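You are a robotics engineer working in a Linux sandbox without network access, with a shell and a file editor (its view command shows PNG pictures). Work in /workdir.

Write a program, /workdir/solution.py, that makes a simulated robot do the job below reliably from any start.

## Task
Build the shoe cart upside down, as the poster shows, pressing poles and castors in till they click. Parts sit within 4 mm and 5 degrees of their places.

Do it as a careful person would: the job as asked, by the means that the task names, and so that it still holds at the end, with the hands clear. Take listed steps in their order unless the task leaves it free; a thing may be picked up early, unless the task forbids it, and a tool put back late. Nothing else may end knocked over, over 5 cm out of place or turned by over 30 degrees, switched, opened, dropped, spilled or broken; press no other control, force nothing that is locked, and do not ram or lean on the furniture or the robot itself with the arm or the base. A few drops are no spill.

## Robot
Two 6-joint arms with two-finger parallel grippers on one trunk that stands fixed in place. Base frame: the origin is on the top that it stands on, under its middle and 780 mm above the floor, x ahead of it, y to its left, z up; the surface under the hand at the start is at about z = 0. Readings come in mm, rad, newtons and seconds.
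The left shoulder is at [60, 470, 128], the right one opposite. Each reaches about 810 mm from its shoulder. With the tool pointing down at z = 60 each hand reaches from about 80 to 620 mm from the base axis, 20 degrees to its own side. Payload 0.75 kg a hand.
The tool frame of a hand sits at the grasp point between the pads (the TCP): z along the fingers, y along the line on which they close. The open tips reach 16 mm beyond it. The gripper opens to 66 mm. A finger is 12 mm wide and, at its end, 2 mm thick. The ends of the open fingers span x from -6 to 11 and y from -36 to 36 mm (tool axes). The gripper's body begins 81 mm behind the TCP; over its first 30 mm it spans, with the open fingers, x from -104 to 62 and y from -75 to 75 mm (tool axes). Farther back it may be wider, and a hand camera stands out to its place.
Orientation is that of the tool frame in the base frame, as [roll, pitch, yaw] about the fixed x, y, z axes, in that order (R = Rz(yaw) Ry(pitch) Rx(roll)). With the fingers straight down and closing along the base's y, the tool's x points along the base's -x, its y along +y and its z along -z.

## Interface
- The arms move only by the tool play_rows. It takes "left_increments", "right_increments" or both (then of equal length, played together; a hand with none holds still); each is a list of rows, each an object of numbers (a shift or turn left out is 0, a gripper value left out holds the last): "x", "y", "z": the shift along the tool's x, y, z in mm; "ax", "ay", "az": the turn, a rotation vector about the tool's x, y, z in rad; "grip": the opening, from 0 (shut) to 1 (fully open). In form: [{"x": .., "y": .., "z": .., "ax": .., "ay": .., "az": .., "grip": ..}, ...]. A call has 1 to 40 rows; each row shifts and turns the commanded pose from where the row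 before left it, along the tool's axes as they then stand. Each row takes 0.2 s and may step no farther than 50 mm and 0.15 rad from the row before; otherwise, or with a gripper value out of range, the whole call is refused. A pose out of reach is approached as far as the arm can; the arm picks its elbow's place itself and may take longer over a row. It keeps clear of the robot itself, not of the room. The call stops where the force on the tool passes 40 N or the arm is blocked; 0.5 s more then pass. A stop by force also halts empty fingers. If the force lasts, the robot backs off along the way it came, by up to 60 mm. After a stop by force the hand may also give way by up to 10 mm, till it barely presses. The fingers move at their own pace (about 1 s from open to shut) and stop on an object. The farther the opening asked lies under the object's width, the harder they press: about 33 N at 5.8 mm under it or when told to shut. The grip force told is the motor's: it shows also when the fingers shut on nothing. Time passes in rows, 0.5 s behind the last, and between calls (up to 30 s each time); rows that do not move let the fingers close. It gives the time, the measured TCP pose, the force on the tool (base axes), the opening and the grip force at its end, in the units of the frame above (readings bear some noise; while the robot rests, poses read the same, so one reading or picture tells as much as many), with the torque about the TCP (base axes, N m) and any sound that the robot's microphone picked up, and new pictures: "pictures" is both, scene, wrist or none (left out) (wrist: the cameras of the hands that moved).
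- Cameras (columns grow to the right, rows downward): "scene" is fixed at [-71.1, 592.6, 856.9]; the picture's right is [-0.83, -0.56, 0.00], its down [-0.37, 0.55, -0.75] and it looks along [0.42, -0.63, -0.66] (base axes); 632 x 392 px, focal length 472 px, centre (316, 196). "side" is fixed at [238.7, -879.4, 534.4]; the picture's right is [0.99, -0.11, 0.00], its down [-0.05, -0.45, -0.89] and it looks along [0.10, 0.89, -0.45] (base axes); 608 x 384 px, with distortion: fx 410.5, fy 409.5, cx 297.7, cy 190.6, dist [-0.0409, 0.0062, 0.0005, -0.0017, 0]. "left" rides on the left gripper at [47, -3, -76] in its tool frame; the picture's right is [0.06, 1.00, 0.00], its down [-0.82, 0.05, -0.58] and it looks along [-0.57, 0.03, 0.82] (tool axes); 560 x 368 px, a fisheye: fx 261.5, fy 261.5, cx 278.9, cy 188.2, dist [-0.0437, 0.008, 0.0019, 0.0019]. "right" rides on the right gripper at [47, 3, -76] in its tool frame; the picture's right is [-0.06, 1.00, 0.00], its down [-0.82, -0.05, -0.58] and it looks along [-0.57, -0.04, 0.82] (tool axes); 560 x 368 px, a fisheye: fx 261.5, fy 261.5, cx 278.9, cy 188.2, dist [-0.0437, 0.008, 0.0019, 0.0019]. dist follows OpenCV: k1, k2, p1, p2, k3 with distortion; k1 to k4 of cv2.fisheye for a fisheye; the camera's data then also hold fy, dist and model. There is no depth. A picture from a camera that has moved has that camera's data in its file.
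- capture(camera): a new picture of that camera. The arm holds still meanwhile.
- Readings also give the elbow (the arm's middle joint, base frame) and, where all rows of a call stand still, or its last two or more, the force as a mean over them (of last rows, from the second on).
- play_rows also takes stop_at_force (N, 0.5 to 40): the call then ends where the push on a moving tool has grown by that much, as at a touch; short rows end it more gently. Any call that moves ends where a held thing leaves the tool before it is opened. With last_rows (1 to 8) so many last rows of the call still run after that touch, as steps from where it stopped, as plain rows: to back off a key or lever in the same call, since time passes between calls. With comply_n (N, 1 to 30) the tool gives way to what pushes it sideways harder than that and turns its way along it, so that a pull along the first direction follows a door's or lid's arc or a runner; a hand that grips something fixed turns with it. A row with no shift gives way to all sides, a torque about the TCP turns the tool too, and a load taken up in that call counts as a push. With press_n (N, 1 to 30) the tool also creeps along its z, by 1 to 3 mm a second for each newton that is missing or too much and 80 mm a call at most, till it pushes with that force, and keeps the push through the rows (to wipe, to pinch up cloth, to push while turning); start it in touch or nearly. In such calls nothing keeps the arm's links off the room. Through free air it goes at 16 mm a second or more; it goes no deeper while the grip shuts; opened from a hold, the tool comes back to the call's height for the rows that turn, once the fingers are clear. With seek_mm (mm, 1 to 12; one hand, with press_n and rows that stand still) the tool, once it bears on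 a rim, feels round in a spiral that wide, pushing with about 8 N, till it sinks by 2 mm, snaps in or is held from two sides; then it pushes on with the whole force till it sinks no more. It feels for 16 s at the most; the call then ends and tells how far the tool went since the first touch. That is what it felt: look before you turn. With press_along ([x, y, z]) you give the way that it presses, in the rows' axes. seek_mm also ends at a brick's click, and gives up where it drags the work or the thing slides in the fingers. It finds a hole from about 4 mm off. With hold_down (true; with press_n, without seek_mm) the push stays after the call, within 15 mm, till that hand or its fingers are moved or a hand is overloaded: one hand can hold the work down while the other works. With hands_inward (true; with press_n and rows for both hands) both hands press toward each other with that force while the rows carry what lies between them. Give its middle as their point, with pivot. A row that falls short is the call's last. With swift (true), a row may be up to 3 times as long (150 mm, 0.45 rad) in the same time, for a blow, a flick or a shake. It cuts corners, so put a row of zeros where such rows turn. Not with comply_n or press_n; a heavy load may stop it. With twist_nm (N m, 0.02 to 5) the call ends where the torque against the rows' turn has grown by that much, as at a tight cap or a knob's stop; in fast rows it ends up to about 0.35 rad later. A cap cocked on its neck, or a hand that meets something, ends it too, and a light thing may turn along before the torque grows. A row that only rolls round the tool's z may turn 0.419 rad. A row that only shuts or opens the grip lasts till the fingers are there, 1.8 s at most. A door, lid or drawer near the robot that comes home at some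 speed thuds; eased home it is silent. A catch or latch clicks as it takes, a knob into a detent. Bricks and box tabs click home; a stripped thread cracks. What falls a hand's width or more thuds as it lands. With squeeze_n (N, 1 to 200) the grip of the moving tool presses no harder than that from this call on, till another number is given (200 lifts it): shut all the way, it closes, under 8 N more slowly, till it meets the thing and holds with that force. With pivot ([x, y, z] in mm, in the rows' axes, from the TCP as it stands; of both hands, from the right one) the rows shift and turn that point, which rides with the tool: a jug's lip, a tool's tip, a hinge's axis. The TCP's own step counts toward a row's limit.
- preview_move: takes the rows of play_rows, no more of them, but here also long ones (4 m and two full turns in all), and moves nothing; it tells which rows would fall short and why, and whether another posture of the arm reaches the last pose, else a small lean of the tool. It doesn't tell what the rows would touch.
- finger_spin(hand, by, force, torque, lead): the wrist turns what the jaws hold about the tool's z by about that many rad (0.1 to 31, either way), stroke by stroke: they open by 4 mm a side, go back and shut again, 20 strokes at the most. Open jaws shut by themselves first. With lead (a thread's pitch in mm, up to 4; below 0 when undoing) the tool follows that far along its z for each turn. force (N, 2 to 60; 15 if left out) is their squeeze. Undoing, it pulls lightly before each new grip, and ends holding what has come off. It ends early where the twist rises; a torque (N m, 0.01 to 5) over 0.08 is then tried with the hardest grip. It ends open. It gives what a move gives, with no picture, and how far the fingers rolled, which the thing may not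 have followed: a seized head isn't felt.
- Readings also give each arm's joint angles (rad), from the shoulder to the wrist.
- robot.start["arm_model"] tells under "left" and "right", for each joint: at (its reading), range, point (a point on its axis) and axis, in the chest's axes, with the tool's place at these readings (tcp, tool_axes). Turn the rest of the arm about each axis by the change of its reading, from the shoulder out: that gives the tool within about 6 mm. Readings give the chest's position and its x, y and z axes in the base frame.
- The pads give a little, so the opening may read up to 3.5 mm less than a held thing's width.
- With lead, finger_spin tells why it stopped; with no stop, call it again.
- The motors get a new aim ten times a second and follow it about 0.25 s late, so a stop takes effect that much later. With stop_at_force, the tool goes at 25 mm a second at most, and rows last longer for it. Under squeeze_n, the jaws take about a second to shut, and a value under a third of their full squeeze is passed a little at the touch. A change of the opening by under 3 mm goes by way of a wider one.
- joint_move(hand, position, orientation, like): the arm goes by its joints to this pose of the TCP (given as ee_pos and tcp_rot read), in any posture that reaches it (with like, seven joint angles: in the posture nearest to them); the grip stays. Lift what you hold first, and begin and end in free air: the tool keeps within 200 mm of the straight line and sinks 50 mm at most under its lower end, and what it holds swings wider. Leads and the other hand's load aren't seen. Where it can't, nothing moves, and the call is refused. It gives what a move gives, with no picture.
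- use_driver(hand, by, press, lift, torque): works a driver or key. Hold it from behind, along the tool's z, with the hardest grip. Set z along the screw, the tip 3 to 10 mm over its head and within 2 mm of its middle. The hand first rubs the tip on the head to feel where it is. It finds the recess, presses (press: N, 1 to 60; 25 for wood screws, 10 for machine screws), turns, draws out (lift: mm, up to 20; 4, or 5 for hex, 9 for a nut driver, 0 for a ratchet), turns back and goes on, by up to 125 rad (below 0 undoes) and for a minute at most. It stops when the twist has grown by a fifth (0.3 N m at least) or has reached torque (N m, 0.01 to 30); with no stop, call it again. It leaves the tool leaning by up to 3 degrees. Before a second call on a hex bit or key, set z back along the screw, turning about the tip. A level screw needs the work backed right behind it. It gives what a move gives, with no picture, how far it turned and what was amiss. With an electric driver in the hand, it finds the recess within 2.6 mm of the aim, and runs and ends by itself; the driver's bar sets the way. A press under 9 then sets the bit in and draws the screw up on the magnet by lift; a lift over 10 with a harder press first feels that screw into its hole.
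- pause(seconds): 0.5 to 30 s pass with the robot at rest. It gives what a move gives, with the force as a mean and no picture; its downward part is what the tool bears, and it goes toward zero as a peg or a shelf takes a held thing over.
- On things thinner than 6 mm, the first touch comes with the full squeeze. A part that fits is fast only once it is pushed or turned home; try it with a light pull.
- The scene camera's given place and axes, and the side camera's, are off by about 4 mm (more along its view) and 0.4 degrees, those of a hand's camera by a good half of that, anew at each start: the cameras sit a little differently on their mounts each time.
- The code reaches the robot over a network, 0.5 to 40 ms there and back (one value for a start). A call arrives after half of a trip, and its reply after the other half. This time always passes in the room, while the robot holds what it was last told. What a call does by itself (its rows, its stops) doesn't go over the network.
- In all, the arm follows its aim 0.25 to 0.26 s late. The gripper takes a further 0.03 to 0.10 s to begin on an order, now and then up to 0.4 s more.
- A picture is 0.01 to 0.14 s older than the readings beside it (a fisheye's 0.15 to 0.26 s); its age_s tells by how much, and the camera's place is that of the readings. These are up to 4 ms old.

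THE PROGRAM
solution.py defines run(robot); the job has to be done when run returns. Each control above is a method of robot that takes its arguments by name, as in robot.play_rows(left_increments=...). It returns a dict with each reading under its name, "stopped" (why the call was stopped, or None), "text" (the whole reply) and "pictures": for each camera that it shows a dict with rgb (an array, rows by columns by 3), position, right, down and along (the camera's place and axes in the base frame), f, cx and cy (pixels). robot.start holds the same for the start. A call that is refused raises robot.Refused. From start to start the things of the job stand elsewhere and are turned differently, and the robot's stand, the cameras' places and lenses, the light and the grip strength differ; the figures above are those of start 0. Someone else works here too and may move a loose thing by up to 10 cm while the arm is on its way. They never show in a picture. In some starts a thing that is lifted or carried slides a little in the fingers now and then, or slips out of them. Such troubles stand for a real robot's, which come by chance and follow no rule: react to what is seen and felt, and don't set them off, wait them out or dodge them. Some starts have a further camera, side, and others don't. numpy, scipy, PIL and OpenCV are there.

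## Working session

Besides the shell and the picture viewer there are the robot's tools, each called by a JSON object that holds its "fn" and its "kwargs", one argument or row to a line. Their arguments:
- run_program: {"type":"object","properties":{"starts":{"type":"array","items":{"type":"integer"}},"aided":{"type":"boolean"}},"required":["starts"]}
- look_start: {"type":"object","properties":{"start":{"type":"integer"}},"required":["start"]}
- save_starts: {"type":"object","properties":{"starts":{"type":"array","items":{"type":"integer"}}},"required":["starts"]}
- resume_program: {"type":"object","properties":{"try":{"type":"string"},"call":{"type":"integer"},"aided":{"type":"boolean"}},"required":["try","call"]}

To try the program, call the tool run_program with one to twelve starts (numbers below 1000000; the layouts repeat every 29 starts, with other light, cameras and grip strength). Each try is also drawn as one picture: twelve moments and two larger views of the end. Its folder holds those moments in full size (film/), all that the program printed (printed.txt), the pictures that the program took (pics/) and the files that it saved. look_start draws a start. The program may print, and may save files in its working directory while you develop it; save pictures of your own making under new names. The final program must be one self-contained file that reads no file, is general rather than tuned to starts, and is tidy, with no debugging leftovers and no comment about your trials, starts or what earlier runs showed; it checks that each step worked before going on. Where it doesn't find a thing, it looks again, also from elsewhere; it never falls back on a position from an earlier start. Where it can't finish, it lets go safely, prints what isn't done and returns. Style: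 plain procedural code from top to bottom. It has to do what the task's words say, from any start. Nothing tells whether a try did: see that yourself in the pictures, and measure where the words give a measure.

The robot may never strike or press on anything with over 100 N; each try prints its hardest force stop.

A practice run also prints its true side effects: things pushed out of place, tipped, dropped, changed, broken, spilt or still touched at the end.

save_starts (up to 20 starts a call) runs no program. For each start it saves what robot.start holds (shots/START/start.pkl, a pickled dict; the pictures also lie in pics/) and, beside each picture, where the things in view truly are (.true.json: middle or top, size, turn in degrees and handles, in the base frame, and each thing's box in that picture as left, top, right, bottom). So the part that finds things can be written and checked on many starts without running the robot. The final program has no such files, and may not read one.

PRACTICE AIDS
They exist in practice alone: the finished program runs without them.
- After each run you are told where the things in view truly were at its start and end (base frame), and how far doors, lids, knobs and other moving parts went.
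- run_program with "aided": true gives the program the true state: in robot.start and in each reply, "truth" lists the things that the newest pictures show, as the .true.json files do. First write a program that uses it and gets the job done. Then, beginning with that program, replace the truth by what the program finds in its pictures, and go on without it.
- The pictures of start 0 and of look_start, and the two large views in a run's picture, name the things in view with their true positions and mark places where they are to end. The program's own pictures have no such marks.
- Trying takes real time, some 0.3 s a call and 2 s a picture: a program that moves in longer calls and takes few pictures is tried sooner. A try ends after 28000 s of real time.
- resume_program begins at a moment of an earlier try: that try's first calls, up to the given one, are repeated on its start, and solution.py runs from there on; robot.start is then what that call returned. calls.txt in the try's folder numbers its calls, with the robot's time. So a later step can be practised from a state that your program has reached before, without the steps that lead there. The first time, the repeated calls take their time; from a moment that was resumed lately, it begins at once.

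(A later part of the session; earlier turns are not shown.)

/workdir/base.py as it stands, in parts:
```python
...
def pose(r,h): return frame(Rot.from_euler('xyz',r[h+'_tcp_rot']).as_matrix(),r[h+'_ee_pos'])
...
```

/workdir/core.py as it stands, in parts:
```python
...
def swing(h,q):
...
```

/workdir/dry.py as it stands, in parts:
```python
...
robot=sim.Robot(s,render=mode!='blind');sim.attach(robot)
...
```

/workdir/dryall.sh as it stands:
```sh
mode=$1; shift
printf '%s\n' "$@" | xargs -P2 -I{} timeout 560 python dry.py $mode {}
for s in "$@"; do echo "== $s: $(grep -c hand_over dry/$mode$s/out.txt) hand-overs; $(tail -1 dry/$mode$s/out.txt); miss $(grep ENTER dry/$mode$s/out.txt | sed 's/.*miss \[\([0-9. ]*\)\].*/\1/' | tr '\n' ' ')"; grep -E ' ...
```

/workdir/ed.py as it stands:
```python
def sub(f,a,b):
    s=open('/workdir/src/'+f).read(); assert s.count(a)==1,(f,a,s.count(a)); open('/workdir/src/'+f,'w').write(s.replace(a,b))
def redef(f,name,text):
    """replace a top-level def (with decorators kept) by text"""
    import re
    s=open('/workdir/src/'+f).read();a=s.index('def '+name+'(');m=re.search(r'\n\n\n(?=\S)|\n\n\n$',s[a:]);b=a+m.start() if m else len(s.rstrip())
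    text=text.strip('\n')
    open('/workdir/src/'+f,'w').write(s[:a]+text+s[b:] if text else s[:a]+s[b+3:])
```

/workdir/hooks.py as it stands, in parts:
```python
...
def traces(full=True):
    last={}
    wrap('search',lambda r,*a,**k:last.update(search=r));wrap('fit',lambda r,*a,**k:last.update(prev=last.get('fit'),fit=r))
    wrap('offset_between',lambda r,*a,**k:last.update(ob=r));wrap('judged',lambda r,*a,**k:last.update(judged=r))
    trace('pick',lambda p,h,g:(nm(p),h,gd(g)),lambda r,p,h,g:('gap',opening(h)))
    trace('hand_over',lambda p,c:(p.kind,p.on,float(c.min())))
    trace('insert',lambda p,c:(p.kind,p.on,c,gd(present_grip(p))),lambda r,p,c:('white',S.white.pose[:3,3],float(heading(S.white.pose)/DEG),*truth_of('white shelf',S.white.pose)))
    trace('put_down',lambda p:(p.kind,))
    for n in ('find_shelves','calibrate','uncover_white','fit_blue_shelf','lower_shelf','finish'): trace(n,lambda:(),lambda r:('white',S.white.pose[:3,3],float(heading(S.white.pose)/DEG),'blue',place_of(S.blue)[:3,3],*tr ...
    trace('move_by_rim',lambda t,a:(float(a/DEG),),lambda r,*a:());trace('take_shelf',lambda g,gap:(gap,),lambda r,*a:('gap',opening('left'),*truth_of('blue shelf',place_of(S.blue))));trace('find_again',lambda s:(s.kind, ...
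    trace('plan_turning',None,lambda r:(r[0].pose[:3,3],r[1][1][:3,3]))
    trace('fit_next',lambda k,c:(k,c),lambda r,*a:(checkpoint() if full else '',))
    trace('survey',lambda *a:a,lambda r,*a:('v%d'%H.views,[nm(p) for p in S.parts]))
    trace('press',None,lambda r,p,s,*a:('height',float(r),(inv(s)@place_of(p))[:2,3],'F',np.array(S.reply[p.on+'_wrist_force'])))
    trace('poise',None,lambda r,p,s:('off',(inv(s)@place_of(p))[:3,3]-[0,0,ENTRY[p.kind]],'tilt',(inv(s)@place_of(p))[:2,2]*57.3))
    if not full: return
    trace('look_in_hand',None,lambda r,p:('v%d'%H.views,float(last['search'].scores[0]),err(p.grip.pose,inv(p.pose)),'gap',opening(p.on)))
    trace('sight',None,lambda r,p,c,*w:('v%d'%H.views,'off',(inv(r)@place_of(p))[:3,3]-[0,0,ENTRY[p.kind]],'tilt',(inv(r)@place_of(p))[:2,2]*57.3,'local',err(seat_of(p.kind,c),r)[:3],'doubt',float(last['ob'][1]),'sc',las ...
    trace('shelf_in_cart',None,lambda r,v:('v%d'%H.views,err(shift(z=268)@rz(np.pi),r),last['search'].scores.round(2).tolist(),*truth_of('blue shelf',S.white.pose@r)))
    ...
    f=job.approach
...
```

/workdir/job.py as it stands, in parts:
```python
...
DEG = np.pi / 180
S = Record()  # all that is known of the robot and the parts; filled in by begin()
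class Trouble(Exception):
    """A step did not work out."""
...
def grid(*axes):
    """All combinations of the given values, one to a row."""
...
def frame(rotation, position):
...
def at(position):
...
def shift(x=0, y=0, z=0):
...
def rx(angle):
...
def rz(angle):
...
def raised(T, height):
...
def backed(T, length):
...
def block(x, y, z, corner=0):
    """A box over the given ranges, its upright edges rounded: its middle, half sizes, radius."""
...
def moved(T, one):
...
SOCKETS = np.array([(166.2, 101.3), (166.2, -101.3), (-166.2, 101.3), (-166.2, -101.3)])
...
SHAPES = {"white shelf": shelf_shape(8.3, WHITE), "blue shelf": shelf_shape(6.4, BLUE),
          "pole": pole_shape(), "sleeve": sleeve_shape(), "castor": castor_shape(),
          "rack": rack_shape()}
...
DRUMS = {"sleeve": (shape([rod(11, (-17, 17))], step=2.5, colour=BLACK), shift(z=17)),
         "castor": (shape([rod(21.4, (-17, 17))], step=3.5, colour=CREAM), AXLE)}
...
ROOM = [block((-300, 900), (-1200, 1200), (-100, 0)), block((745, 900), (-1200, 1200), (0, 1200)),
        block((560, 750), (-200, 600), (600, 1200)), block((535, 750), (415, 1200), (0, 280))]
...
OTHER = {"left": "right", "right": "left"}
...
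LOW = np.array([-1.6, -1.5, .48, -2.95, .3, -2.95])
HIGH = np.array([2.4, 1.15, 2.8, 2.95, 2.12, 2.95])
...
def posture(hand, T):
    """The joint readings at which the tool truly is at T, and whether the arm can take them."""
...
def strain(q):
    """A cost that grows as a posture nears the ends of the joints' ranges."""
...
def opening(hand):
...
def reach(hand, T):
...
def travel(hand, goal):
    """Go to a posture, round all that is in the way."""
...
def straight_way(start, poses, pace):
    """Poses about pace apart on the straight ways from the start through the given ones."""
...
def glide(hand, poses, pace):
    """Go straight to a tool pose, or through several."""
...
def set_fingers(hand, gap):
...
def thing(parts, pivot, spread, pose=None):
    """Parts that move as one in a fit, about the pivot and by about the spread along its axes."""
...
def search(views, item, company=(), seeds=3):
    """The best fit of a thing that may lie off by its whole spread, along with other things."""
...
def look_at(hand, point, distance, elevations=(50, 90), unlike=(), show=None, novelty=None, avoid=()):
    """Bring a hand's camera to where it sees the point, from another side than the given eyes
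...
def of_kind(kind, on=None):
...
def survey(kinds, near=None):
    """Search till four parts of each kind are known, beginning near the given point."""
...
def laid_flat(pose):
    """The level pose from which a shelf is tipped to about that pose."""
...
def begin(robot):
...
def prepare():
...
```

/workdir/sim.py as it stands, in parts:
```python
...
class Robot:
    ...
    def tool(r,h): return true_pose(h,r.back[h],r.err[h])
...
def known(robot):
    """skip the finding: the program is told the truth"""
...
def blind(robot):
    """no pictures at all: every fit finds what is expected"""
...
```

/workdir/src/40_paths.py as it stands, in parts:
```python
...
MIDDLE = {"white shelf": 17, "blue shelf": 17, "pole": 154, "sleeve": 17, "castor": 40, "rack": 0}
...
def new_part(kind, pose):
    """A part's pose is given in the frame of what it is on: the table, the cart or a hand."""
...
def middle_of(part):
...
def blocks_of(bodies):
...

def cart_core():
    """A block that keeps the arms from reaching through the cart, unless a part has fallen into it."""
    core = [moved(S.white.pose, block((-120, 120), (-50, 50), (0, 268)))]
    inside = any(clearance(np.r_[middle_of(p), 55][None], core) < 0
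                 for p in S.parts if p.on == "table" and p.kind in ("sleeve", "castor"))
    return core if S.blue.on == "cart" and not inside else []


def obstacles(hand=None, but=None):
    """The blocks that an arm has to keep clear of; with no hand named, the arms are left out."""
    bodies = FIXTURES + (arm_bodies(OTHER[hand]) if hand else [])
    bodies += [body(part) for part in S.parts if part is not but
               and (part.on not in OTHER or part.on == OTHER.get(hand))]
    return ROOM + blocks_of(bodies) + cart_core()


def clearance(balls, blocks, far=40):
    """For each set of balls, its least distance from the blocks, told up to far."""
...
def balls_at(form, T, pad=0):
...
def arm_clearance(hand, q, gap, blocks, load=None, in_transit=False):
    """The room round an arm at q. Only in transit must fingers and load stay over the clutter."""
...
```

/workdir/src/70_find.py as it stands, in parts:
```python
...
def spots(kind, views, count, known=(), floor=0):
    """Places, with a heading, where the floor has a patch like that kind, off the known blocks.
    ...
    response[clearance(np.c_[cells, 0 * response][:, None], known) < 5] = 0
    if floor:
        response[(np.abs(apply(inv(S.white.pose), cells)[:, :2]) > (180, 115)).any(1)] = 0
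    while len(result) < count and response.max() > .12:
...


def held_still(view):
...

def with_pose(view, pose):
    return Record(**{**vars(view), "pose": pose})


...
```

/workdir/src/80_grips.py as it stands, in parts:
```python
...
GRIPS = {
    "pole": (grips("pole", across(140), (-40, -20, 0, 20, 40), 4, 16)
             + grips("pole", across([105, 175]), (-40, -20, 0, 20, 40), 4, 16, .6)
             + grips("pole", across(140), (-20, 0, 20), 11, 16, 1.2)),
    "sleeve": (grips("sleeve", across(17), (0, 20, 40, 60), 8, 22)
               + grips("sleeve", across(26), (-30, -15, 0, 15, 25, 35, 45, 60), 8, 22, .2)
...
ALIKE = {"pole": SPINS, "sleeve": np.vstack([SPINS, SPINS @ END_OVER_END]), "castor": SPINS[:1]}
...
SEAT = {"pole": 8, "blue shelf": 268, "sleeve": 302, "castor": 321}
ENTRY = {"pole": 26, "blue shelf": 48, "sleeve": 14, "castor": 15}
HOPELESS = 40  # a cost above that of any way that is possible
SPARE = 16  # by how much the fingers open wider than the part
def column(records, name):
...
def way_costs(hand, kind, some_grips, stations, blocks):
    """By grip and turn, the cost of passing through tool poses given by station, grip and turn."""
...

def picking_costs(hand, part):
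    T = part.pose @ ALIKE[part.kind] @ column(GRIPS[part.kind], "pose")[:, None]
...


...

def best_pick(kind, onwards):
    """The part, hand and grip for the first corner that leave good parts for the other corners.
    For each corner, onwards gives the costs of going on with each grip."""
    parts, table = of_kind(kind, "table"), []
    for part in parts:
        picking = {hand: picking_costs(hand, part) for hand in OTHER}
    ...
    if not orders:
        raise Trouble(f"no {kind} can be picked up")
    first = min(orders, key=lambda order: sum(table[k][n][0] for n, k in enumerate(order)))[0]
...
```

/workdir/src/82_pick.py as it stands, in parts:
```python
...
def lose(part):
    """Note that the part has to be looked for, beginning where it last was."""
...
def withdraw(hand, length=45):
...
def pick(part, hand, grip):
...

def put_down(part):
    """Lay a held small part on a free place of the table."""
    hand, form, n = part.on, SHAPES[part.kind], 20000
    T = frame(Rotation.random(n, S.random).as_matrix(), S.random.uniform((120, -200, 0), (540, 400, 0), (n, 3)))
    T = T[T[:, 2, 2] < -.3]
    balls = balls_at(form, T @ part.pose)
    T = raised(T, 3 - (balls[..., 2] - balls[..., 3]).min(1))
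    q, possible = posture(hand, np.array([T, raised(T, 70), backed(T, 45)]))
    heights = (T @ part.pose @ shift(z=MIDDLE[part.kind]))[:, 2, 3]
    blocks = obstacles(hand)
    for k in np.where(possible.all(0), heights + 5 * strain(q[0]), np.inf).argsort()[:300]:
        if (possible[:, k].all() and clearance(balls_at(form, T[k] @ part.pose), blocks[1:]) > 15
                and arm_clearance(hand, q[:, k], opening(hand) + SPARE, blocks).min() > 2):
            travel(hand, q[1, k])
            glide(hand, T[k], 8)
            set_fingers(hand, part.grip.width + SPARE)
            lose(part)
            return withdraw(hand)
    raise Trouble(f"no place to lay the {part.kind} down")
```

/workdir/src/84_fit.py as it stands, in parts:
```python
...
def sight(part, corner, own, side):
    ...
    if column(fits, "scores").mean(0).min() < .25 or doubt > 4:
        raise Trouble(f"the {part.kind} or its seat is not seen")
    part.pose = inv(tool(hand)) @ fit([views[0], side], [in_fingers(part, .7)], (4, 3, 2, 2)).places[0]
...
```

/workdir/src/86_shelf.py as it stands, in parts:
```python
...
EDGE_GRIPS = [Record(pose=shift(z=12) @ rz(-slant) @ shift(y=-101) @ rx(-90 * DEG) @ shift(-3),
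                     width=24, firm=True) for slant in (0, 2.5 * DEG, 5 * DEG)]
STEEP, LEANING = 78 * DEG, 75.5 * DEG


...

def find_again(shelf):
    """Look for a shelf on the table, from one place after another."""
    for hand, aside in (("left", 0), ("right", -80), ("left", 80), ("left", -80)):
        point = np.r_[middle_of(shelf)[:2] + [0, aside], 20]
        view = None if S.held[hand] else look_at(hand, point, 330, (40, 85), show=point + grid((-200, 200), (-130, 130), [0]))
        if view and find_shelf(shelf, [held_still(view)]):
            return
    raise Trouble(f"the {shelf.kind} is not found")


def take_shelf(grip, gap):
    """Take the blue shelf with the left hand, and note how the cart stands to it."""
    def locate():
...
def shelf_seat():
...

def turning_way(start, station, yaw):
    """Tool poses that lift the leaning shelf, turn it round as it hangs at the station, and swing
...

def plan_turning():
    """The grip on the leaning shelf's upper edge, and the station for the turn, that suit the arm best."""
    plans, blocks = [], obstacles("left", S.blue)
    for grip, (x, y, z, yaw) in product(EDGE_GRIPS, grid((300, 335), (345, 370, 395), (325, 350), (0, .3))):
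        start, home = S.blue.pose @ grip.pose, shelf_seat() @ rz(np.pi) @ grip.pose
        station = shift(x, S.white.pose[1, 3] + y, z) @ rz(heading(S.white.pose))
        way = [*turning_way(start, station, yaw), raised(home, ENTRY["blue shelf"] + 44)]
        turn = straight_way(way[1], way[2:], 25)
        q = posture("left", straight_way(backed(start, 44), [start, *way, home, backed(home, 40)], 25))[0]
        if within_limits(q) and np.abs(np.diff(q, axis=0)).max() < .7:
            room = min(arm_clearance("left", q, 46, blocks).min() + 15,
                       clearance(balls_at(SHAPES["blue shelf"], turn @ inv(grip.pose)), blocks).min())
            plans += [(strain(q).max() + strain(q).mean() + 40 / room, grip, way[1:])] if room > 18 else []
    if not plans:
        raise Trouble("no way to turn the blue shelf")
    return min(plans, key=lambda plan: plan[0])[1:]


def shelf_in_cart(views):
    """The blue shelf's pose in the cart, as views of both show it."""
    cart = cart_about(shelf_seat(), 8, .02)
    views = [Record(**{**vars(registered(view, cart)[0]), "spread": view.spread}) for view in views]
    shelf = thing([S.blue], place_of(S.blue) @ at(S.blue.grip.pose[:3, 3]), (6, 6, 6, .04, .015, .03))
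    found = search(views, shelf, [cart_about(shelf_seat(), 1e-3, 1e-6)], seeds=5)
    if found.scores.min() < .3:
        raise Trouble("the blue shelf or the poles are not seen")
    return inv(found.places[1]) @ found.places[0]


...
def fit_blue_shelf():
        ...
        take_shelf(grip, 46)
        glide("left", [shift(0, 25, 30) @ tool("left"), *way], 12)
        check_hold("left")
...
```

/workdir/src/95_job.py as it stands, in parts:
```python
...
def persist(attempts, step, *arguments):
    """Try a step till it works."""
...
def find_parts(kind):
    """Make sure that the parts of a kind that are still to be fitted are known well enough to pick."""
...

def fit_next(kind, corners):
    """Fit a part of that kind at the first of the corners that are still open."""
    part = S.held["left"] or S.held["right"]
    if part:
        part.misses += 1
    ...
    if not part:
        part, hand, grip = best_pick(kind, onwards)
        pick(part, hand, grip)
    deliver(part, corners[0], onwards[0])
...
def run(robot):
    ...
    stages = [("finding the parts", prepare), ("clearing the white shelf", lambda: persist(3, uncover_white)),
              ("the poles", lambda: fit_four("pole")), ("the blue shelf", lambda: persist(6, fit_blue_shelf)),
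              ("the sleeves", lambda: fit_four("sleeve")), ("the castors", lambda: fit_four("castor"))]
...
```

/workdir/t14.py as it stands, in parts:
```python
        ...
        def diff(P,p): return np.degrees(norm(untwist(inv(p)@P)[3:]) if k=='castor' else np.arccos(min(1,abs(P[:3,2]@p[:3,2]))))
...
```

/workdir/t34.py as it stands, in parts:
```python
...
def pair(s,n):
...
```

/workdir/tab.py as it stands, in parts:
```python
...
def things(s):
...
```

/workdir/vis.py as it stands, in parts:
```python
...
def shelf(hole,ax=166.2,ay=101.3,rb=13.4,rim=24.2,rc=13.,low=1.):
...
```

```bash
cd /workdir; python - <<'EOF'
from ed import *
f='86_shelf.py'
redef(f,'turning_way','''
def turning_way(stops):
    """Tool poses for rows of x, y, z, heading and swing. With the tool's x kept level, the shelf
    has no cause to turn between the pads."""
    return at(stops[:, :3]) @ rz(stops[:, 3] * DEG) @ rx((stops[:, 4] + 180) * DEG)
''')
redef(f,'plan_turning','''
def plan_turning():
    """A grip on the leaning shelf's upper edge, and a way to turn it round as it hangs and to
    swing it level over the poles. A first guess is improved by small random changes."""
    blocks = obstacles("left", S.blue)

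    def cost(grip, stops):
        start, home = S.blue.pose @ grip.pose, shelf_seat() @ rz(np.pi) @ grip.pose
        way = straight_way(LIFT @ start, [*turning_way(stops), raised(home, ENTRY["blue shelf"] + 44)], 30)
        q = posture("left", np.array([backed(start, 44), start, *way, home, backed(home, 40)]))[0]
        room = min(arm_clearance("left", q, 46, blocks).min() + 20,
                   clearance(balls_at(SHAPES["blue shelf"], way @ inv(grip.pose)), blocks).min())
        beyond = np.maximum(LOW - q, q - HIGH).clip(0).max(1)
        jerk = np.abs(np.diff(q, axis=0)).max() > 1
        return 2 * strain(q).mean() + 100 * (beyond ** 2).sum() + (max(40 - room, 0) / 15) ** 2 + HOPELESS * jerk

    stops = np.array([(335, 290, 335, 15, 0), (335, 360, 335, 100, 0), (335, 360, 335, 180, 0),
                      (335, 360, 355, 180, 45), (335, 360, 375, 180, 90)]) + [0, S.white.pose[1, 3], 0, 0, 0]
    grip = min(EDGE_GRIPS, key=lambda grip: cost(grip, stops))
    least = cost(grip, stops)
    for _ in range(400):
        changed = stops + S.random.normal(size=stops.shape) * [12, 12, 8, 6, 0] * (S.random.random((5, 1)) < .4)
        changed[-1, 2] = max(changed[-1, 2], 372)
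        least, stops = min((least, stops), (cost(grip, changed), changed), key=lambda pair: pair[0])
    if least > 6:
        raise Trouble("no way to turn the blue shelf")
    return grip, [*turning_way(stops), raised(shelf_seat(), ENTRY["blue shelf"] + 44) @ rz(np.pi) @ grip.pose]
''')
sub(f,'[shift(0, 25, 30) @ tool("left"), *way]','[LIFT @ tool("left"), *way]')
sub(f,'STEEP, LEANING = 78 * DEG, 75.5 * DEG','STEEP, LEANING = 78 * DEG, 75.5 * DEG\nLIFT = shift(0, 30, 40)  # takes the leaning shelf off the table and the poles')
redef(f,'find_again','''
def find_again(shelf):
    """Look for the blue shelf on the table, or for the cart, from one place after another."""
    top = S.blue if S.blue.on == "cart" else shelf
    for hand, aside in product(OTHER, (0, -80, 80)):
        point = middle_of(top) + [0, aside, 0]
        show = point + grid((-200, 200), (-130, 130), [0])
        view = None if S.held[hand] else look_at(hand, point, 330, (15 if point[2] > 200 else 40, 85), show=show)
        if view and (find_cart if shelf is S.white else find_shelf)(shelf, [held_still(view)]):
            return
    raise Trouble(f"the {shelf.kind} is not found")
''')
f='70_find.py'
sub(f,'''    if floor:
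        response''','''    if floor and kind in DRUMS:
        response''')
sub(f,'''def with_pose(view, pose):''','''def find_cart(base, views):
    """Find the white shelf with all that is fitted to it, by its uppermost shelf."""
    kind, floor = ("blue shelf", SEAT["blue shelf"]) if S.blue.on == "cart" else (base.kind, 0)
    parts = [base] + [p for p in S.parts if p.on == "cart"]
    poses = [base.pose] + [raised(spot, -spot[2, 3]) for spot in spots(kind, views, 2, floor=floor)]
    best = max((search(views, thing(parts, T, (8, 8, 2, .002, .002, .03), T)) for T in poses),
               key=lambda f: f.tally[..., 0].sum())
    if best.scores[0] > .4:
        base.pose = best.places[0]
    return best.scores[0] > .4


def with_pose(view, pose):''')
f='84_fit.py'
sub(f,'''        raise Trouble(f"the {part.kind} or its seat is not seen")''','''        S.last_seen["white shelf"] = middle_of(S.white)
        raise Trouble(f"the {part.kind} or its seat is not seen")''')
f='80_grips.py'
redef(f,'picking_costs','''
def picking_costs(hand, part, more_blocks=()):
    T = part.pose @ ALIKE[part.kind] @ column(GRIPS[part.kind], "pose")[:, None]
    stations = [T, backed(T, 25), backed(T, 60), raised(T, 45)]
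    costs = way_costs(hand, part.kind, GRIPS[part.kind], stations, [*obstacles(but=part), *more_blocks])
    return costs + .5 * (1 + T[..., 2, 2])
''')
f='40_paths.py'
redef(f,'cart_core','''
def cart_core():
    """A block that keeps the arms from reaching through the cart, unless a part has fallen into it."""
    core = [moved(S.white.pose, block((-120, 120), (-50, 50), (0, 268)))]
    inside = any(clearance(np.r_[middle_of(p), 55][None], core) < 0
                 for p in S.parts if p.on == "table" and p.kind in DRUMS)
    return [] if inside else core


def built_cart():
    """The blocks of the poles and the blue shelf as they will stand."""
    bodies = [(SHAPES["pole"], S.white.pose @ shift(x, y, SEAT["pole"])) for x, y in SOCKETS]
    return blocks_of(bodies + [(SHAPES["blue shelf"], S.white.pose @ shift(z=SEAT["blue shelf"]))]) + cart_core()
''')
sub(f,'return ROOM + blocks_of(bodies) + cart_core()','return ROOM + blocks_of(bodies) + (cart_core() if S.blue.on == "cart" else [])')
f='82_pick.py'
redef(f,'put_down','''
def put_down(part):
    """Lay a held small part on a free place of the table, clear of the cart and the shelf's way."""
    hand, form, n = part.on, SHAPES[part.kind], 40000
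    T = frame(Rotation.random(n, S.random).as_matrix(), S.random.uniform((110, -380, 0), (620, 400, 0), (n, 3)))
    T = T[T[:, 2, 2] < -.3]
    balls = balls_at(form, T @ part.pose)
    T = raised(T, 3 - (balls[..., 2] - balls[..., 3]).min(1))
    blocks = obstacles(hand) + (built_cart() if part.kind in DRUMS else [])
    needed = [moved(S.white.pose, block((-205, 205), (-140, 600 if S.blue.on == "table" else 140), (0, 99)))]
    T = T[clearance(balls_at(form, T @ part.pose), blocks[1:] + needed) > 20]
    q, possible = posture(hand, np.array([T, raised(T, 70), backed(T, 45)]))
    heights = (T @ part.pose @ shift(z=MIDDLE[part.kind]))[:, 2, 3]
    for k in np.where(possible.all(0), heights + 5 * strain(q[0]), np.inf).argsort()[:300]:
        if possible[:, k].all() and arm_clearance(hand, q[:, k], opening(hand) + SPARE, blocks).min() > 3:
            travel(hand, q[1, k])
            glide(hand, T[k], 8)
            set_fingers(hand, part.grip.width + SPARE)
            lose(part)
            return withdraw(hand)
    raise Trouble(f"no place to lay the {part.kind} down")
''')
f='95_job.py'
sub(f,'''def fit_next(kind, corners):''','''def make_room(kind):
    """Lay parts elsewhere that the cart would put out of reach."""
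    for _ in range(4):
        for part in filter(None, S.held.values()):
            put_down(part)
        find_parts(kind)
        awkward = [p for p in of_kind(kind) if min(picking_costs(hand, p, built_cart()).min() for hand in OTHER) > 5]
        free = {hand: np.zeros(len(GRIPS[kind])) for hand in OTHER}
        if not awkward:
            return
        pick(*best_pick(awkward, [free] * len(awkward)))


def fit_next(kind, corners):''')
sub(f,'''        part, hand, grip = best_pick(kind, onwards)
''','''        part, hand, grip = best_pick(of_kind(kind, "table"), onwards)
''')
sub(f,'''    part = S.held["left"] or S.held["right"]
    if part:''','''    if S.last_seen.pop("white shelf", None) is not None:
        find_again(S.white)
    part = S.held["left"] or S.held["right"]
    if part:''')
sub(f,'''              ("the poles", lambda''','''              ("making room", lambda: [persist(4, make_room, kind) for kind in DRUMS]),
              ("the poles", lambda''')
f='80_grips.py'
sub(f,'def best_pick(kind, onwards):','def best_pick(parts, onwards):')
sub(f,'''    parts, table = of_kind(kind, "table"), []
''','''    table = []
''')
sub(f,'''raise Trouble(f"no {kind} can be picked up")''','''raise Trouble("no part is found that can be picked up")''')
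s=open('sim.py').read()
s+='''    def survey(kinds,near=None):
        for p in robot.P:
            if p.kind in kinds and not p.hand and p.pose[2,3]<200 and not getattr(p,'fast',0) and not any(q.kind==p.kind and norm(middle_of(q)-(p.pose@shift(z=MIDDLE[p.kind]))[:3,3])<12 for q in S.parts): new_part(p.kind,p.pose.copy())
    job.survey=survey
'''
open('sim.py','w').write(s)
EOF
sed -i "s/trace('put_down',lambda p:(p.kind,))/trace('put_down',lambda p:(p.kind,),lambda r,p:(middle_of(p),p.pose[2,:3]))/; s/trace('plan_turning',None,lambda r:.*/trace('plan_turning',None,lambda r:(r[0].pose[:3,3],np.array(r[1])[:,:3,3].round().tolist()))/" hooks.py
bash dryall.sh blind 4 21 6 17; grep -h -E "plan_turning|put_down" dry/blind{4,21,6,17}/out.txt
```

```text
== 4: 4 hand-overs; TOTAL sim 868 s, 490 calls, 119 pictures, cpu 53; miss 1.3 1. 0.8 0.4 1.9 1.7 1.8 1.5 3. 1.2 0.5 1.3 0.5 1.5 1.8 1.5 
      1    LET GO castor [ 605. -271.   19.]
== 21: 3 hand-overs; TOTAL sim 853 s, 487 calls, 115 pictures, cpu 56; miss 2.7 1. 1.3 0.9 2.9 2.4 2.7 2.2 0.8 1.6 1.8 1.3 1. 1.3 2.3 1.2 
      1    LET GO sleeve [ 172. -251.   12.]
      1    CLOSE left
== 6: 2 hand-overs; TOTAL sim 807 s, 472 calls, 109 pictures, cpu 42; miss 1.2 0.9 1.7 1. 1.5 0.9 1.5 0.9 2. 0.6 1.7 2.4 1. 0.9 0.9 1.4 
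      1    LET GO castor [ 574. -243.    5.]
== 17: 2 hand-overs; TOTAL sim 767 s, 452 calls, 106 pictures, cpu 39; miss 1.1 1.4 1.1 1.4 0.4 0.6 0.7 0.8 3.1 2. 0.2 2.5 0.4 0.8 1.2 1.8 
[36 2s] > put_down castor
[40 3s] < put_down [ 643.4 -277.    17.8] [ 0.5 -0.9 -0. ]
[229 21s]  < plan_turning [  -7.4 -100.8   12. ] [[281.0, 380.0, 308.0], [326.0, 475.0, 291.0], [332.0, 453.0, 325.0], [313.0, 462.0, 379.0], [390.0, 489.0, 372.0], [393.0, 213.0, 372.0]]
[32 2s] > put_down sleeve
[36 3s] < put_down [ 164.7 -235.6   16.1] [-1.   0.1  0.2]
[231 23s]  < plan_turning [ -11.8 -100.4   12. ] [[317.0, 359.0, 320.0], [341.0, 492.0, 299.0], [327.0, 472.0, 336.0], [326.0, 474.0, 340.0], [343.0, 462.0, 401.0], [404.0, 209.0, 372.0]]
[18 1s] > put_down castor
[22 1s] < put_down [ 598.8 -223.6   30.5] [-0.7  0.4  0.6]
[193 12s]  < plan_turning [  -7.4 -100.8   12. ] [[312.0, 340.0, 265.0], [344.0, 393.0, 302.0], [368.0, 248.0, 308.0], [407.0, 359.0, 359.0], [373.0, 458.0, 395.0], [392.0, 106.0, 372.0]]
[174 10s]  < plan_turning [  -3. -101.   12.] [[304.0, 395.0, 279.0], [359.0, 421.0, 273.0], [412.0, 283.0, 270.0], [390.0, 356.0, 402.0], [425.0, 509.0, 381.0], [338.0, 156.0, 372.0]]
```

```bash
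cd /workdir; grep -B6 -A3 CLOSE dry/blind21/out.txt | cut -c1-150; cat > t43.py <<'EOF'
import sim,sys
from job import *
np.set_printoptions(suppress=True,linewidth=200,precision=1)
for s in range(29):
    robot=sim.Robot(s,render=False,errors=0);sim.known(robot);sim.blind(robot);begin(robot);sim.job.prepare()
    if s in(4,21): S.blue.pose=laid_flat(S.white.pose) @ shift(-15, 252)
    out=[]
    for p in of_kind('sleeve')+(of_kind('castor') if s in (4,12,25,6,9,17) else []):
        a=min(picking_costs(h,p).min() for h in OTHER);b=min(picking_costs(h,p,built_cart()).min() for h in OTHER)
        if b>2.5: out.append('%s%s %.1f %.1f'%(p.kind[0],middle_of(p).round(),a,b))
    print(s,len(of_kind('sleeve')),out)
EOF
python t43.py; python - <<'EOF'
import tab
for s in range(29): print(s,[(t['centre'],t.get('yaw')) for t in tab.things(s) if 'horn' in t['name']],end='; ')
EOF
```

```text
[215 17s] < fit_next 
[215 17s] > fit_blue_shelf
[215 17s]  > move_by_rim 78.0
[215 17s]   > take_shelf 29
   GRASP blue shelf off [0.1 4.6 0.5]
[226 19s]   < take_shelf gap 17
   CLOSE arm left 1.9
[229 19s]  < move_by_rim
   shelf let go [395. 255. 106.] 78
[231 23s]  < plan_turning [ -11.8 -100.4   12. ] [[317.0, 359.0, 320.0], [341.0, 492.0, 299.0], [327.0, 472.0, 336.0], [326.0, 474.0, 340.0], [343.0, 
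0 4 []
1 4 []
2 4 []
3 4 ['s[600. -51.  17.] 0.7 inf']
4 4 ['c[522. -23.  13.] 2.3 inf', 'c[594. -23.  13.] 5.1 5.1']
5 4 []
6 4 ['c[ 681. -127.   28.] 0.9 6.3']
7 4 ['s[ 601. -169.   11.] 2.2 2.6']
8 4 ['s[606. -77.  17.] 0.4 inf']
9 4 ['c[ 463. -231.   31.] 2.6 2.6']
10 4 []
11 4 ['s[ 181. -222.   11.] 3.0 3.0', 's[ 183. -246.   11.] 3.5 3.7']
12 4 []
13 4 ['s[549. -52.  17.] 0.2 inf']
14 4 []
15 4 ['s[ 321. -135.   25.] 2.4 inf']
16 4 ['s[ 198. -106.   11.] 2.0 3.8']
17 4 ['c[ 134. -153.   12.] 2.7 2.7']
18 4 []
19 4 []
20 4 []
21 4 ['s[591.  84.  17.] 0.4 inf']
22 4 ['s[570. -65.  17.] 0.2 2.6']
23 4 []
24 4 []
25 4 ['c[ 732. -132.   26.] 3.5 3.5']
26 4 []
27 4 []
28 4 ['s[ 219. -123.   11.] 1.4 inf']
0 []; 1 []; 2 []; 3 []; 4 []; 5 []; 6 []; 7 []; 8 []; 9 []; 10 []; 11 []; 12 []; 13 []; 14 []; 15 []; 16 []; 17 []; 18 []; 19 []; 20 []; 21 []; 22 []; 23 []; 24 []; 25 []; 26 []; 27 []; 28 []; 
```

```bash
cd /workdir; python - <<'EOF'
from ed import *
f='86_shelf.py'
sub(f,'''        return 2 * strain(q).mean() + 100 * (beyond ** 2).sum() + (max(40 - room, 0) / 15) ** 2 + HOPELESS * jerk

    stops = np''','''        return (2 * strain(q).mean() + 100 * (beyond ** 2).sum() + (max(40 - room, 0) / 15) ** 2
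                + HOPELESS * jerk + (norm(stops - guess) / 250) ** 2)

    stops = guess = np''')
sub(f,'''
                      (335, 360, 355, 180, 45)''','''
                              (335, 360, 355, 180, 45)''')
sub('82_pick.py','(620, 400, 0)','(560, 400, 0)')
redef('95_job.py','make_room','''
def make_room(kind):
    """Lay parts elsewhere that the cart would put out of reach."""
    def ease(part, more_blocks=()):
        return min(picking_costs(hand, part, more_blocks).min() for hand in OTHER)

    for _ in range(4):
        for part in filter(None, S.held.values()):
            put_down(part)
        find_parts(kind)
        awkward = [p for p in of_kind(kind) if ease(p, built_cart()) > max(6.5, ease(p) + 2.5)]
        if not awkward:
            return
        pick(*best_pick(awkward, [{hand: np.zeros(len(GRIPS[kind])) for hand in OTHER}] * len(awkward)))
''')
EOF
(timeout 570 python dry.py known 6 & timeout 570 python dry.py full 21; wait); cut -c1-220 dry/known6/out.txt | head -150
```

```text
[4 1s] > uncover_white
[4 1s] < uncover_white white [385.   5.   0.] 0.0 blue [385. 270.   0.]
[4 4s] > fit_next pole [0, 1, 2, 3]
[4 5s]  > pick pole@[ 385. -353.   28.] right w16 [ -4.   0. 141.] z[ 0.9  0.  -0.3]
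[8 6s]   locate v3 0.8 0.8 [-0.3 -1.3 60.9  0.   0.  -0.4]
[11 7s]   locate v4 0.8 0.8 [-0.1 -1.1 40.7  0.1 -0.1 -0.3]
[12 7s]   arrived [ 0.4  1.5 -0.9 -0.2  0.1  0.4]
   GRASP pole off [ 0.3 -1.3  0.1]
[13 7s]   < grasp right 15
[16 7s]   < look_in_hand v5 0.8 [ 0.9 -0.1 -0.8 -0.1 -0.   0.4] gap 15
[16 7s]  < pick gap 15
[16 7s]  > insert pole right 0 w16 [ -4.   0. 142.] z[ 0.9 -0.  -0.3]
[22 9s]   < sight v7 off [ 0.2 -1.1 29.4] tilt [ 0.3 -0.3] local [ 0.2  0.3 -0.8] doubt 0.16 sc [0.72, 0.59]
[27 9s]   < poise off [1.  0.5 8.2] tilt [-0.4 -0.5]
[30 11s]   < sight v9 off [ 0.6  0.2 -0.7] tilt [-0.3 -0.4] local [-0.1  0.   7. ] doubt 0.87 sc [0.49, 0.52]
[32 11s]   < poise off [0.9 0.6 9.3] tilt [-0.7 -0.9]
[35 12s]   < sight v11 off [ 1.3  0.8 18.2] tilt [-0.8 -1.1] local [ 0.1  0.4 -1.6] doubt 0.31 sc [0.7, 0.57]
[37 12s]   < poise off [1.1 0.5 8.9] tilt [-0.5 -0.6]
[40 13s]   < sight v13 off [-0.1 -0.9  8.2] tilt [-0.3 -0.5] local [ 0.6  1.2 -2.8] doubt 2.45 sc [0.68, 0.56]
[42 13s]   < poise off [0.8 0.5 8.5] tilt [-0.5 -0.6]
   ENTER pole miss [1.8] z [24.9]
[49 13s]    HEARD ['heard: snap']
[50 13s]   < press height -3.46 [ 0.  -0.1] F [0 0 0]
   SEATED pole
[52 13s]  < insert white [385.2   5.4   0. ] 0.05
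[52 13s] CHECKPOINT state_52.pkl
[52 13s] < fit_next None
[52 13s] > fit_next pole [1, 2, 3]
[52 14s]  > pick pole@[ 385. -393.   28.] right w16 [ -4.   0. 141.] z[ 0.9  0.  -0.3]
[57 15s]   locate v14 0.8 0.8 [-2.2  0.6 61.1  0.1  0.1 -0.1]
[60 16s]   locate v15 0.8 0.79 [ 1.2  1.  39.   0.   0.1  0.2]
[61 16s]   arrived [-0.5 -1.2 -0.8  0.2  0.  -0.4]
   GRASP pole off [1.5 1.1 0.3]
[62 16s]   < grasp right 15
[65 16s]   < look_in_hand v16 0.8 [-0.5  0.1 -0.5  0.  -0.  -0.4] gap 15
[65 16s]  < pick gap 15
[65 16s]  > insert pole right 1 w16 [ -4.  -0. 141.] z[ 0.9  0.  -0.3]
[71 19s]   < sight v18 off [ 1.2 -0.1 30.6] tilt [-0.1 -0.2] local [-0.2 -0.5 -0.9] doubt 0.06 sc [0.68, 0.6]
[76 19s]   < poise off [0.9 0.6 8.8] tilt [-0.5 -0.7]
[79 21s]   < sight v20 off [-1.5  1.3  9. ] tilt [-0.3 -0.6] local [ 1.5 -1.2 -3.9] doubt 1.42 sc [0.7, 0.58]
[81 21s]   < poise off [0.5 1.6 8.8] tilt [-0.4 -0.7]
   ENTER pole miss [2.2] z [23.1]
[87 21s]    HEARD ['heard: snap']
[88 21s]   < press height 0.12 [-0.3 -0.2] F [0 0 0]
   SEATED pole
[90 21s]  < insert white [385.6   5.    0. ] 0.03
[90 21s] CHECKPOINT state_90.pkl
[90 21s] < fit_next None
[90 21s] > fit_next pole [2, 3]
[90 21s]  > pick pole@[ 385. -313.   28.] right w16 [ -4.   0. 141.] z[ 0.9  0.  -0.3]
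[95 23s]   locate v21 0.8 0.8 [-2.  -1.4 62.2 -0.   0.1 -0.3]
[98 24s]   locate v22 0.8 0.8 [-1.6 -0.5 41.6  0.  -0.2 -0.3]
[99 24s]   arrived [ 0.5  1.1 -0.9 -0.1  0.1  0.4]
   GRASP pole off [ 1.6 -0.8 -0.2]
[100 24s]   < grasp right 15
[103 24s]   < look_in_hand v23 0.79 [-0.2 -0.1 -0.4  0.1  0.3  0.3] gap 15
[103 24s]  < pick gap 15
[103 24s]  > insert pole right 2 w16 [ -4.   0. 141.] z[ 0.9  0.  -0.3]
[109 26s]   < sight v25 off [ 2.2 -1.4 29.5] tilt [-0.3  0. ] local [-0.8  0.5 -1.2] doubt 0.24 sc [0.72, 0.58]
[110 26s]   < poise off [1.1 1.1 9.5] tilt [-0.3 -0.8]
[113 28s]   < sight v27 off [1.3 0.7 9.3] tilt [-0.3 -0.7] local [-1.   0.9 -2.1] doubt 0.44 sc [0.68, 0.55]
[117 28s]   < poise off [1.  1.3 8.9] tilt [-0.3 -0.7]
   ENTER pole miss [0.1] z [23.5]
[123 28s]    HEARD ['heard: snap']
[124 28s]   < press height 0.18 [ 0.4 -0.3] F [0 0 0]
   SEATED pole
[126 28s]  < insert white [385.4   5.3   0. ] 0.01
[126 28s] CHECKPOINT state_126.pkl
[126 28s] < fit_next None
[126 28s] > fit_next pole [3]
[126 28s]  > pick pole@[ 385. -273.   28.] right w16 [ -4.   0. 141.] z[ 0.9  0.  -0.3]
[131 29s]   locate v28 0.8 0.8 [ 0.4  1.1 60.3 -0.1 -0.  -0.2]
[134 29s]   locate v29 0.8 0.8 [-3.8 -0.9 42.4 -0.   0.3 -0.3]
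[137 30s]   locate v30 0.8 0.8 [-0.3 -0.9 31.6  0.1  0.  -0.1]
[138 30s]   arrived [ 0.4  0.9 -0.8 -0.1  0.1  0.4]
   GRASP pole off [ 2.8 -1.2 -0.7]
[139 30s]   < grasp right 15
[142 30s]   < look_in_hand v31 0.79 [-0.2 -0.1 -0.4  0.   0.3  0.5] gap 15
[142 30s]  < pick gap 15
[142 30s]  > insert pole right 3 w16 [ -4.   0. 141.] z[ 0.9  0.  -0.3]
[148 33s]   < sight v33 off [ 0.2 -0.7 31.4] tilt [0.1 0.1] local [ 0.1 -0.4 -2.6] doubt 0.19 sc [0.73, 0.6]
[153 33s]   < poise off [0.1 2.7 9.1] tilt [ 0.1 -1.4]
[156 34s]   < sight v35 off [0.2 2.4 9.4] tilt [ 0.1 -1.4] local [ 0.2 -0.1 -3. ] doubt 0.19 sc [0.57, 0.56]
[156 34s]   < poise off [0.2 2.4 9.4] tilt [ 0.1 -1.4]
   ENTER pole miss [0.6] z [25.3]
[162 34s]    HEARD ['heard: snap']
[163 34s]   < press height -0.33 [-0.2 -0. ] F [0 0 0]
   SEATED pole
[165 34s]  < insert white [385.4   5.2   0. ] 0.03
[165 34s] CHECKPOINT state_165.pkl
[165 34s] < fit_next None
[165 34s] > fit_blue_shelf
[165 34s]  > move_by_rim 78.0
[165 34s]   > take_shelf 29
[171 37s]    locate v36 0.76 0.76 [-0.3  1.3 60.8 -0.1 -0.1 -0.4]
[174 38s]    locate v37 0.76 0.76 [-3.   1.  41.7 -0.2  0.3 -0.5]
[175 38s]    arrived [ 1.2 -1.2 -1.1  0.3  0.1  0.4]
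   GRASP blue shelf off [ 1.2  1.7 -0.9]
[176 38s]    < grasp left 17
[176 38s]   < take_shelf gap 17
[179 38s]  < move_by_rim
   shelf let go [384. 151. 109.] 78
[181 44s]  < plan_turning [  -7.4 -100.8   12. ] [[338.0, 296.0, 324.0], [340.0, 368.0, 322.0], [333.0, 371.0, 321.0], [331.0, 367.0, 350.0], [335.0, 365.0, 375.0], [392.0, 106.0, 372.0]]
[181 44s]  > take_shelf 46
[185 45s]   locate v38 0.8 0.8 [-1.6 -3.1 44.   0.1  0.  -0.1]
[188 46s]   locate v39 0.8 0.8 [-0.5 -0.2 40.1 -0.7  0.  -0.3]
[189 46s]   arrived [-0.6  0.5  0.1  0.1  0.   0.3]
   GRASP blue shelf off [1.1 0.4 0.2]
[190 46s]   < grasp left 23
[190 46s]  < take_shelf gap 23
[193 46s]  > lower_shelf
[199 49s]   < shelf_in_cart v41 [ 1.  -1.2 91.2  0.5 -0.   0.2] [0.81, 0.8]
[204 49s]   < poise off [-4.4  2.6 14. ] tilt [-1.4  0.7]
[209 52s]   < shelf_in_cart v43 [ 4.1 -2.7 61.8  0.6  1.4  0.1] [0.79, 0.8]
[213 52s]   < poise off [-4.5  2.5 13.6] tilt [-1.2  0.7]
   ENTER blue shelf miss [0.2 0.2 0.1 0. ] z [48.9 48.6 47.9 47.6]
[224 52s]   < press height -4.08 [0.3 0.3] F [0 0 0]
[226 53s]   < shelf_in_cart v44 [ 0.1 -0.1 -4.  -0.1  0.1  0. ] [0.76, 0.8]
   SEATED blue shelf
[230 54s]   < shelf_in_cart v45 [ 0.1 -0.  -0.  -0.   0.  -0. ] [0.76, 0.79]
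[230 54s]  < lower_shelf white [384.2   5.    0.2] -0.05 blue [384.    4.9 268.2]
[230 54s] < fit_blue_shelf white [384.2   5.    0.2] -0.05 blue [384.    4.9 268.2]
[230 54s] > fit_next sleeve [0, 1, 2, 3]
[230 59s]  > pick sleeve@[ 504. -212.   25.] right w22 [-4.  0. 33.] z[ 0.5  0.  -0.9]
[236 59s]   locate v46 0.77 0.77 [ 1.  -1.6 60.2  0.2 -0.1 -0.2]
[239 60s]   locate v47 0.77 0.77 [-0.4  0.9 40.9 -0.3 -0.  -0.1]
[240 60s]   arrived [ 1.1 -0.4 -0.7 -0.   0.1  0.3]
   GRASP sleeve off [-0.9  0.3  0.9]
[241 60s]   < grasp right 21
[244 60s]   < look_in_hand v48 0.76 [ 0.9 -0.1 -0.9 -0.6 -0.  -0.4] gap 21
[244 60s]  < pick gap 21
[244 60s]  > hand_over sleeve right 4.45
[248 62s]   < look_in_hand v49 0.72 [ 1.  -0.1 -1.  -0.6 -0.1 -0.6] gap 21
[251 63s]   locate v50 0.62 0.62 [ 0.1  0.4 66.1 -0.2 -0.1  0.5]
[254 63s]   locate v51 0.62 0.62 [-0.5  1.  40.7 -0.2 -0.5  0.4]
[255 63s]   arrived [ 1.1 -1.2 -0.5  0.2  0.1 -0.4]
   GRASP sleeve off [-1.   1.4  0.3]
[256 63s]   < grasp left 21
[261 64s]   < look_in_hand v52 0.82 [ 1.3  0.3 -0.   0.9 -1.7 -0.2] gap 21
[261 64s]  > insert sleeve left 0 w22 [-0.  7.  5.] z[ 0.  -0.8  0.5]
[269 66s]   < sight v54 off [-1.8 -1.4 28.2] tilt [-0.1  0.2] local [ 0.5  0.2 -0.1] doubt 0.26 sc [0.78, 0.67]
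[274 66s]   < poise off [-1.4  1.6  7.8] tilt [-0.7  0.4]
[277 67s]   < sight v56 off [-1.2  1.4  7.8] tilt [-0.5  0.4] local [ 0.3  0.4 -0.1] doubt 0.18 sc [0.78, 0.66]
[279 67s]   < poise off [-1.8  2.1  9.2] tilt [-0.6  0.5]
   ENTER sleeve miss [0.5] z [13.4]
[283 67s]   < press height -0.56 [0.2 0.3] F [0 0 0]
   SEATED sleeve
[287 68s]   < is_seen v57 True 0.97
[287 68s]  < insert white [384.3   5.1   0.2] -0.03
[287 68s] CHECKPOINT state_287.pkl
```

```bash
cd /workdir; tail -n +150 dry/known6/out.txt | grep -E "ENTER|trying|giving|Error|TOTAL|is_seen|built|> insert|> hand" | cut -c1-200; echo; head -60 dry/full21/out.txt | cut -c1-250;  tail -n +60 dry/full21/out.txt | grep -E "ENTER|trying|giving|Error|TOTAL|is_seen|built|> insert|> hand" | cut -c1-200
```

```text
[301 71s]  > insert sleeve right 1 w22 [-8. -0. 18.] z[ 1. -0. -0.]
   ENTER sleeve miss [0.3] z [13.5]
[329 76s]   < is_seen v65 True 0.98
[342 79s]  > insert sleeve right 2 w22 [-7. -0. 22.] z[ 0.8  0.  -0.6]
   ENTER sleeve miss [1.1] z [13.6]
[368 83s]   < is_seen v73 True 1.01
[381 85s]  > insert sleeve right 3 w22 [-5. -0. 24.] z[ 0.5  0.  -0.9]
   ENTER sleeve miss [0.5] z [13.6]
[403 89s]   < is_seen v81 True 1.0
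[416 96s]  > hand_over castor right 3.5
[433 98s]  > insert castor left 0 w43 [12.  7. 47.] z[ 0. -1.  0.]
   ENTER castor miss [0.1] z [14.7]
[472 107s]  > insert castor right 1 w35 [-0. -0. 48.] z[ 0.9  0.  -0.5]
   ENTER castor miss [0.1] z [14.6]
[506 113s]  > insert castor right 2 w43 [14.  5. 50.] z[-0.3 -0.8 -0.6]
   ENTER castor miss [1.] z [12.4]
[543 118s]  > insert castor right 3 w35 [ 5. -0. 47.] z[-0.4 -0.  -0.9]
   ENTER castor miss [0.6] z [14.4]
the cart is built
TOTAL sim 775 s, 458 calls, 111 pictures, cpu 117

[2 1s] > find_shelves
[6 4s] < find_shelves white [385.2 109.7   0.2] -4.2 blue [437.2 289.   16.4]
[6 4s] > calibrate
[44 16s] < calibrate white [383.6 107.5  -1.4] -3.84 blue [432.3 288.6  15.5]
[44 16s] > survey ('pole', 'castor', 'sleeve')
[62 39s]  > inspect sleeve [ 376.8 -129.4   25.5]
[68 41s]  < inspect v23 [ 376.4 -129.4    7.9] 1.04 1.0
[68 41s]  > inspect sleeve [591.4  86.6   9.5]
[74 44s]  < inspect v25 [589.2  80.6  -4.9] 1.04 1.0
[78 46s]  > inspect sleeve [ 485.8 -121.6   21.2]
[84 49s]  < inspect v28 [ 485.9 -121.3    7.4] 1.05 1.0
[84 49s] < survey v28 ['white shelf@[384. 108.  16.]', 'blue shelf@[433. 291.  32.]', 'pole@[ 372. -246.   29.]', 'pole@[ 370. -166.   29.]', 'pole@[ 373. -286.   29.]', 'pole@[ 371. -206.   29.]', 'rack@[ 372. -226.   28.]', 'castor@[447. -41.  54.]
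[84 49s] > uncover_white
[84 49s]  > move_by_rim 18.0
[84 49s]   > take_shelf 29
[89 49s]    locate v29 0.79 0.79 [-1.  -2.1 61.3 -0.6 -0.  -0.2]
[92 50s]    locate v30 0.78 0.77 [ 1.1 -0.4 40.2  0.  -0.1 -0.1]
[93 50s]    arrived [ 1.1 -2.5 -1.2  0.2 -0.   0.6]
   GRASP blue shelf off [-0.4  2.8 -0.1]
[94 50s]    < grasp left 17
[94 50s]   < take_shelf gap 17
[96 50s]  < move_by_rim
   shelf let go [389. 366.   3.] 0
[99 50s] < uncover_white white [383.6 107.5  -1.4] -3.84 blue [385.8 360.1   0. ]
[99 53s] > pick sleeve@[589.  81.  12.] left w22 [-4.  0. 33.] z[ 0.5  0.  -0.9]
[103 54s]  locate v31 0.75 0.75 [-0.3  0.3 58.9 -0.1  0.2  0.4]
[106 55s]  locate v32 0.76 0.75 [ 0.8 -1.3 40.6  0.2  0.1  0.3]
[107 55s]  arrived [-0.5  1.1 -0.6 -0.  -0.  -0.2]
   GRASP sleeve off [ 0.4 -1.   0.7]
[108 55s]  < grasp left 21
[111 55s]  < look_in_hand v33 0.75 [-0.4 -0.1 -0.5  0.   0.1 -0. ] gap 21
[111 55s] < pick gap 21
[111 55s] > put_down sleeve
   LET GO sleeve [125. 314.  13.]
[115 56s] < put_down [124.7 297.9  17.4] [-0.8  0.4  0.5]
[115 56s] > survey ['sleeve'] [124.7 297.9  17.4]
[118 57s]  > inspect sleeve [122.7 299.7  13.1]
[124 59s]  < inspect v36 [128.2 281.8  23.6] 0.71 1.0
[124 59s] < survey v36 ['white shelf@[384. 108.  16.]', 'blue shelf@[386. 360.  17.]', 'pole@[ 372. -246.   29.]', 'pole@[ 370. -166.   29.]', 'pole@[ 373. -286.   29.]', 'pole@[ 371. -206.   29.]', 'rack@[ 372. -226.   28.]', 'castor@[447. -41.  54.
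[124 62s] > inspect castor [442.  -29.6  49.9]
[130 66s] < inspect v38 [459.  -67.8  28. ] 0.95 0.28
[130 66s] > inspect castor [612.4 -71.5  25.6]
[136 70s] < inspect v40 [571.3 -77.1   5. ] 1.04 0.34
[136 70s] > inspect castor [219.7 -18.2  31.3]
[142 74s] < inspect v42 [201.  -63.1  30.4] 0.83 0.29
[142 74s] > inspect castor [339.8 -59.6  73.4]
[148 79s] < inspect v44 [337.6 -63.1  26.7] 0.8 0.09
[148 80s] > fit_next pole [0, 1, 2, 3]
[148 82s]  > pick pole@[ 370. -166.   29.] right w16 [ -4.   0. 105.] z[1. 0. 0.]
[154 82s]   locate v45 0.8 0.8 [-1.2  0.5 59.7  0.3  0.6  0.4]
[157 83s]   locate v46 0.8 0.8 [ 0.2 -0.9 40.6 -0.1  0.3  0.1]
[158 83s]   arrived [ 0.7  0.5 -0.5  0.1 -0.1  0.1]
   GRASP pole off [ 1.9 -0.3  1.1]
[159 83s]   < grasp right 15
[162 83s]   < look_in_hand v47 0.79 [-0.3 -0.  -0.4  0.1  0.5  0.1] gap 15
[162 83s]  < pick gap 15
[162 84s]  > hand_over pole right 3.36
[166 85s]   < look_in_hand v48 0.77 [-0.7 -0.1 -0.3 -1.   0.5  0.1] gap 15
[169 85s]   locate v49 0.78 0.78 [-3.4 -3.3 69.1  0.6  0.9 -1.2]
[172 86s]   locate v50 0.79 0.79 [ 4.5 -0.7 38.4 -0.  -0.3 -0.1]
[182 87s]  > insert pole left 0 w16 [  5.  -0. 144.] z[-0.9  0.  -0.3]
   ENTER pole miss [0.3] z [25.8]
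[223 91s]  > insert pole right 1 w16 [ -4.   0. 141.] z[ 0.9  0.  -0.3]
   ENTER pole miss [0.2] z [23.4]
[264 95s]  > insert pole right 2 w16 [ -4.   0. 142.] z[ 0.9 -0.  -0.3]
   ENTER pole miss [0.5] z [23.5]
[305 99s]  > insert pole right 3 w16 [ -4.   0. 141.] z[ 0.9  0.  -0.3]
   ENTER pole miss [0.3] z [26.]
   ENTER blue shelf miss [0.8 0.7 0.7 0.6] z [47.9 47.8 47.3 47.2]
[418 117s]  > insert sleeve left 0 w22 [-6. -0. 22.] z[ 0.8  0.  -0.6]
   ENTER sleeve miss [0.9] z [13.7]
[440 120s]   < is_seen v99 True 0.94
[454 123s]  > insert sleeve right 1 w22 [-7. -0. 31.] z[ 0.8  0.  -0.5]
   ENTER sleeve miss [0.5] z [11.3]
[473 126s]   < is_seen v107 True 1.0
[489 128s]  > insert sleeve left 2 w22 [-6. -0. 24.] z[ 0.5 -0.  -0.9]
   ENTER sleeve miss [0.8] z [13.2]
[508 131s]   < is_seen v115 True 1.05
[522 133s]  > insert sleeve right 3 w22 [-6.  0. 22.] z[ 0.8 -0.  -0.6]
   ENTER sleeve miss [0.4] z [13.8]
[546 137s]   < is_seen v123 True 0.99
[559 145s]  > hand_over castor right 3.41
[576 147s]  > insert castor left 0 w43 [16. -4. 50.] z[-0.6  0.5 -0.6]
   ENTER castor miss [1.1] z [12.4]
[611 153s]  > insert castor right 1 w43 [10. -6. 44.] z[0.2 0.9 0.3]
   ENTER castor miss [0.7] z [14.6]
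[648 160s]  > insert castor right 2 w35 [-1. -0. 45.] z[ 1.  -0.   0.2]
   ENTER castor miss [0.8] z [12.2]
[690 168s]  > insert castor right 3 w35 [ 0.  0. 48.] z[ 0.7  0.  -0.8]
   ENTER castor miss [0.4] z [14.4]
the cart is built
TOTAL sim 985 s, 554 calls, 155 pictures, cpu 168
```

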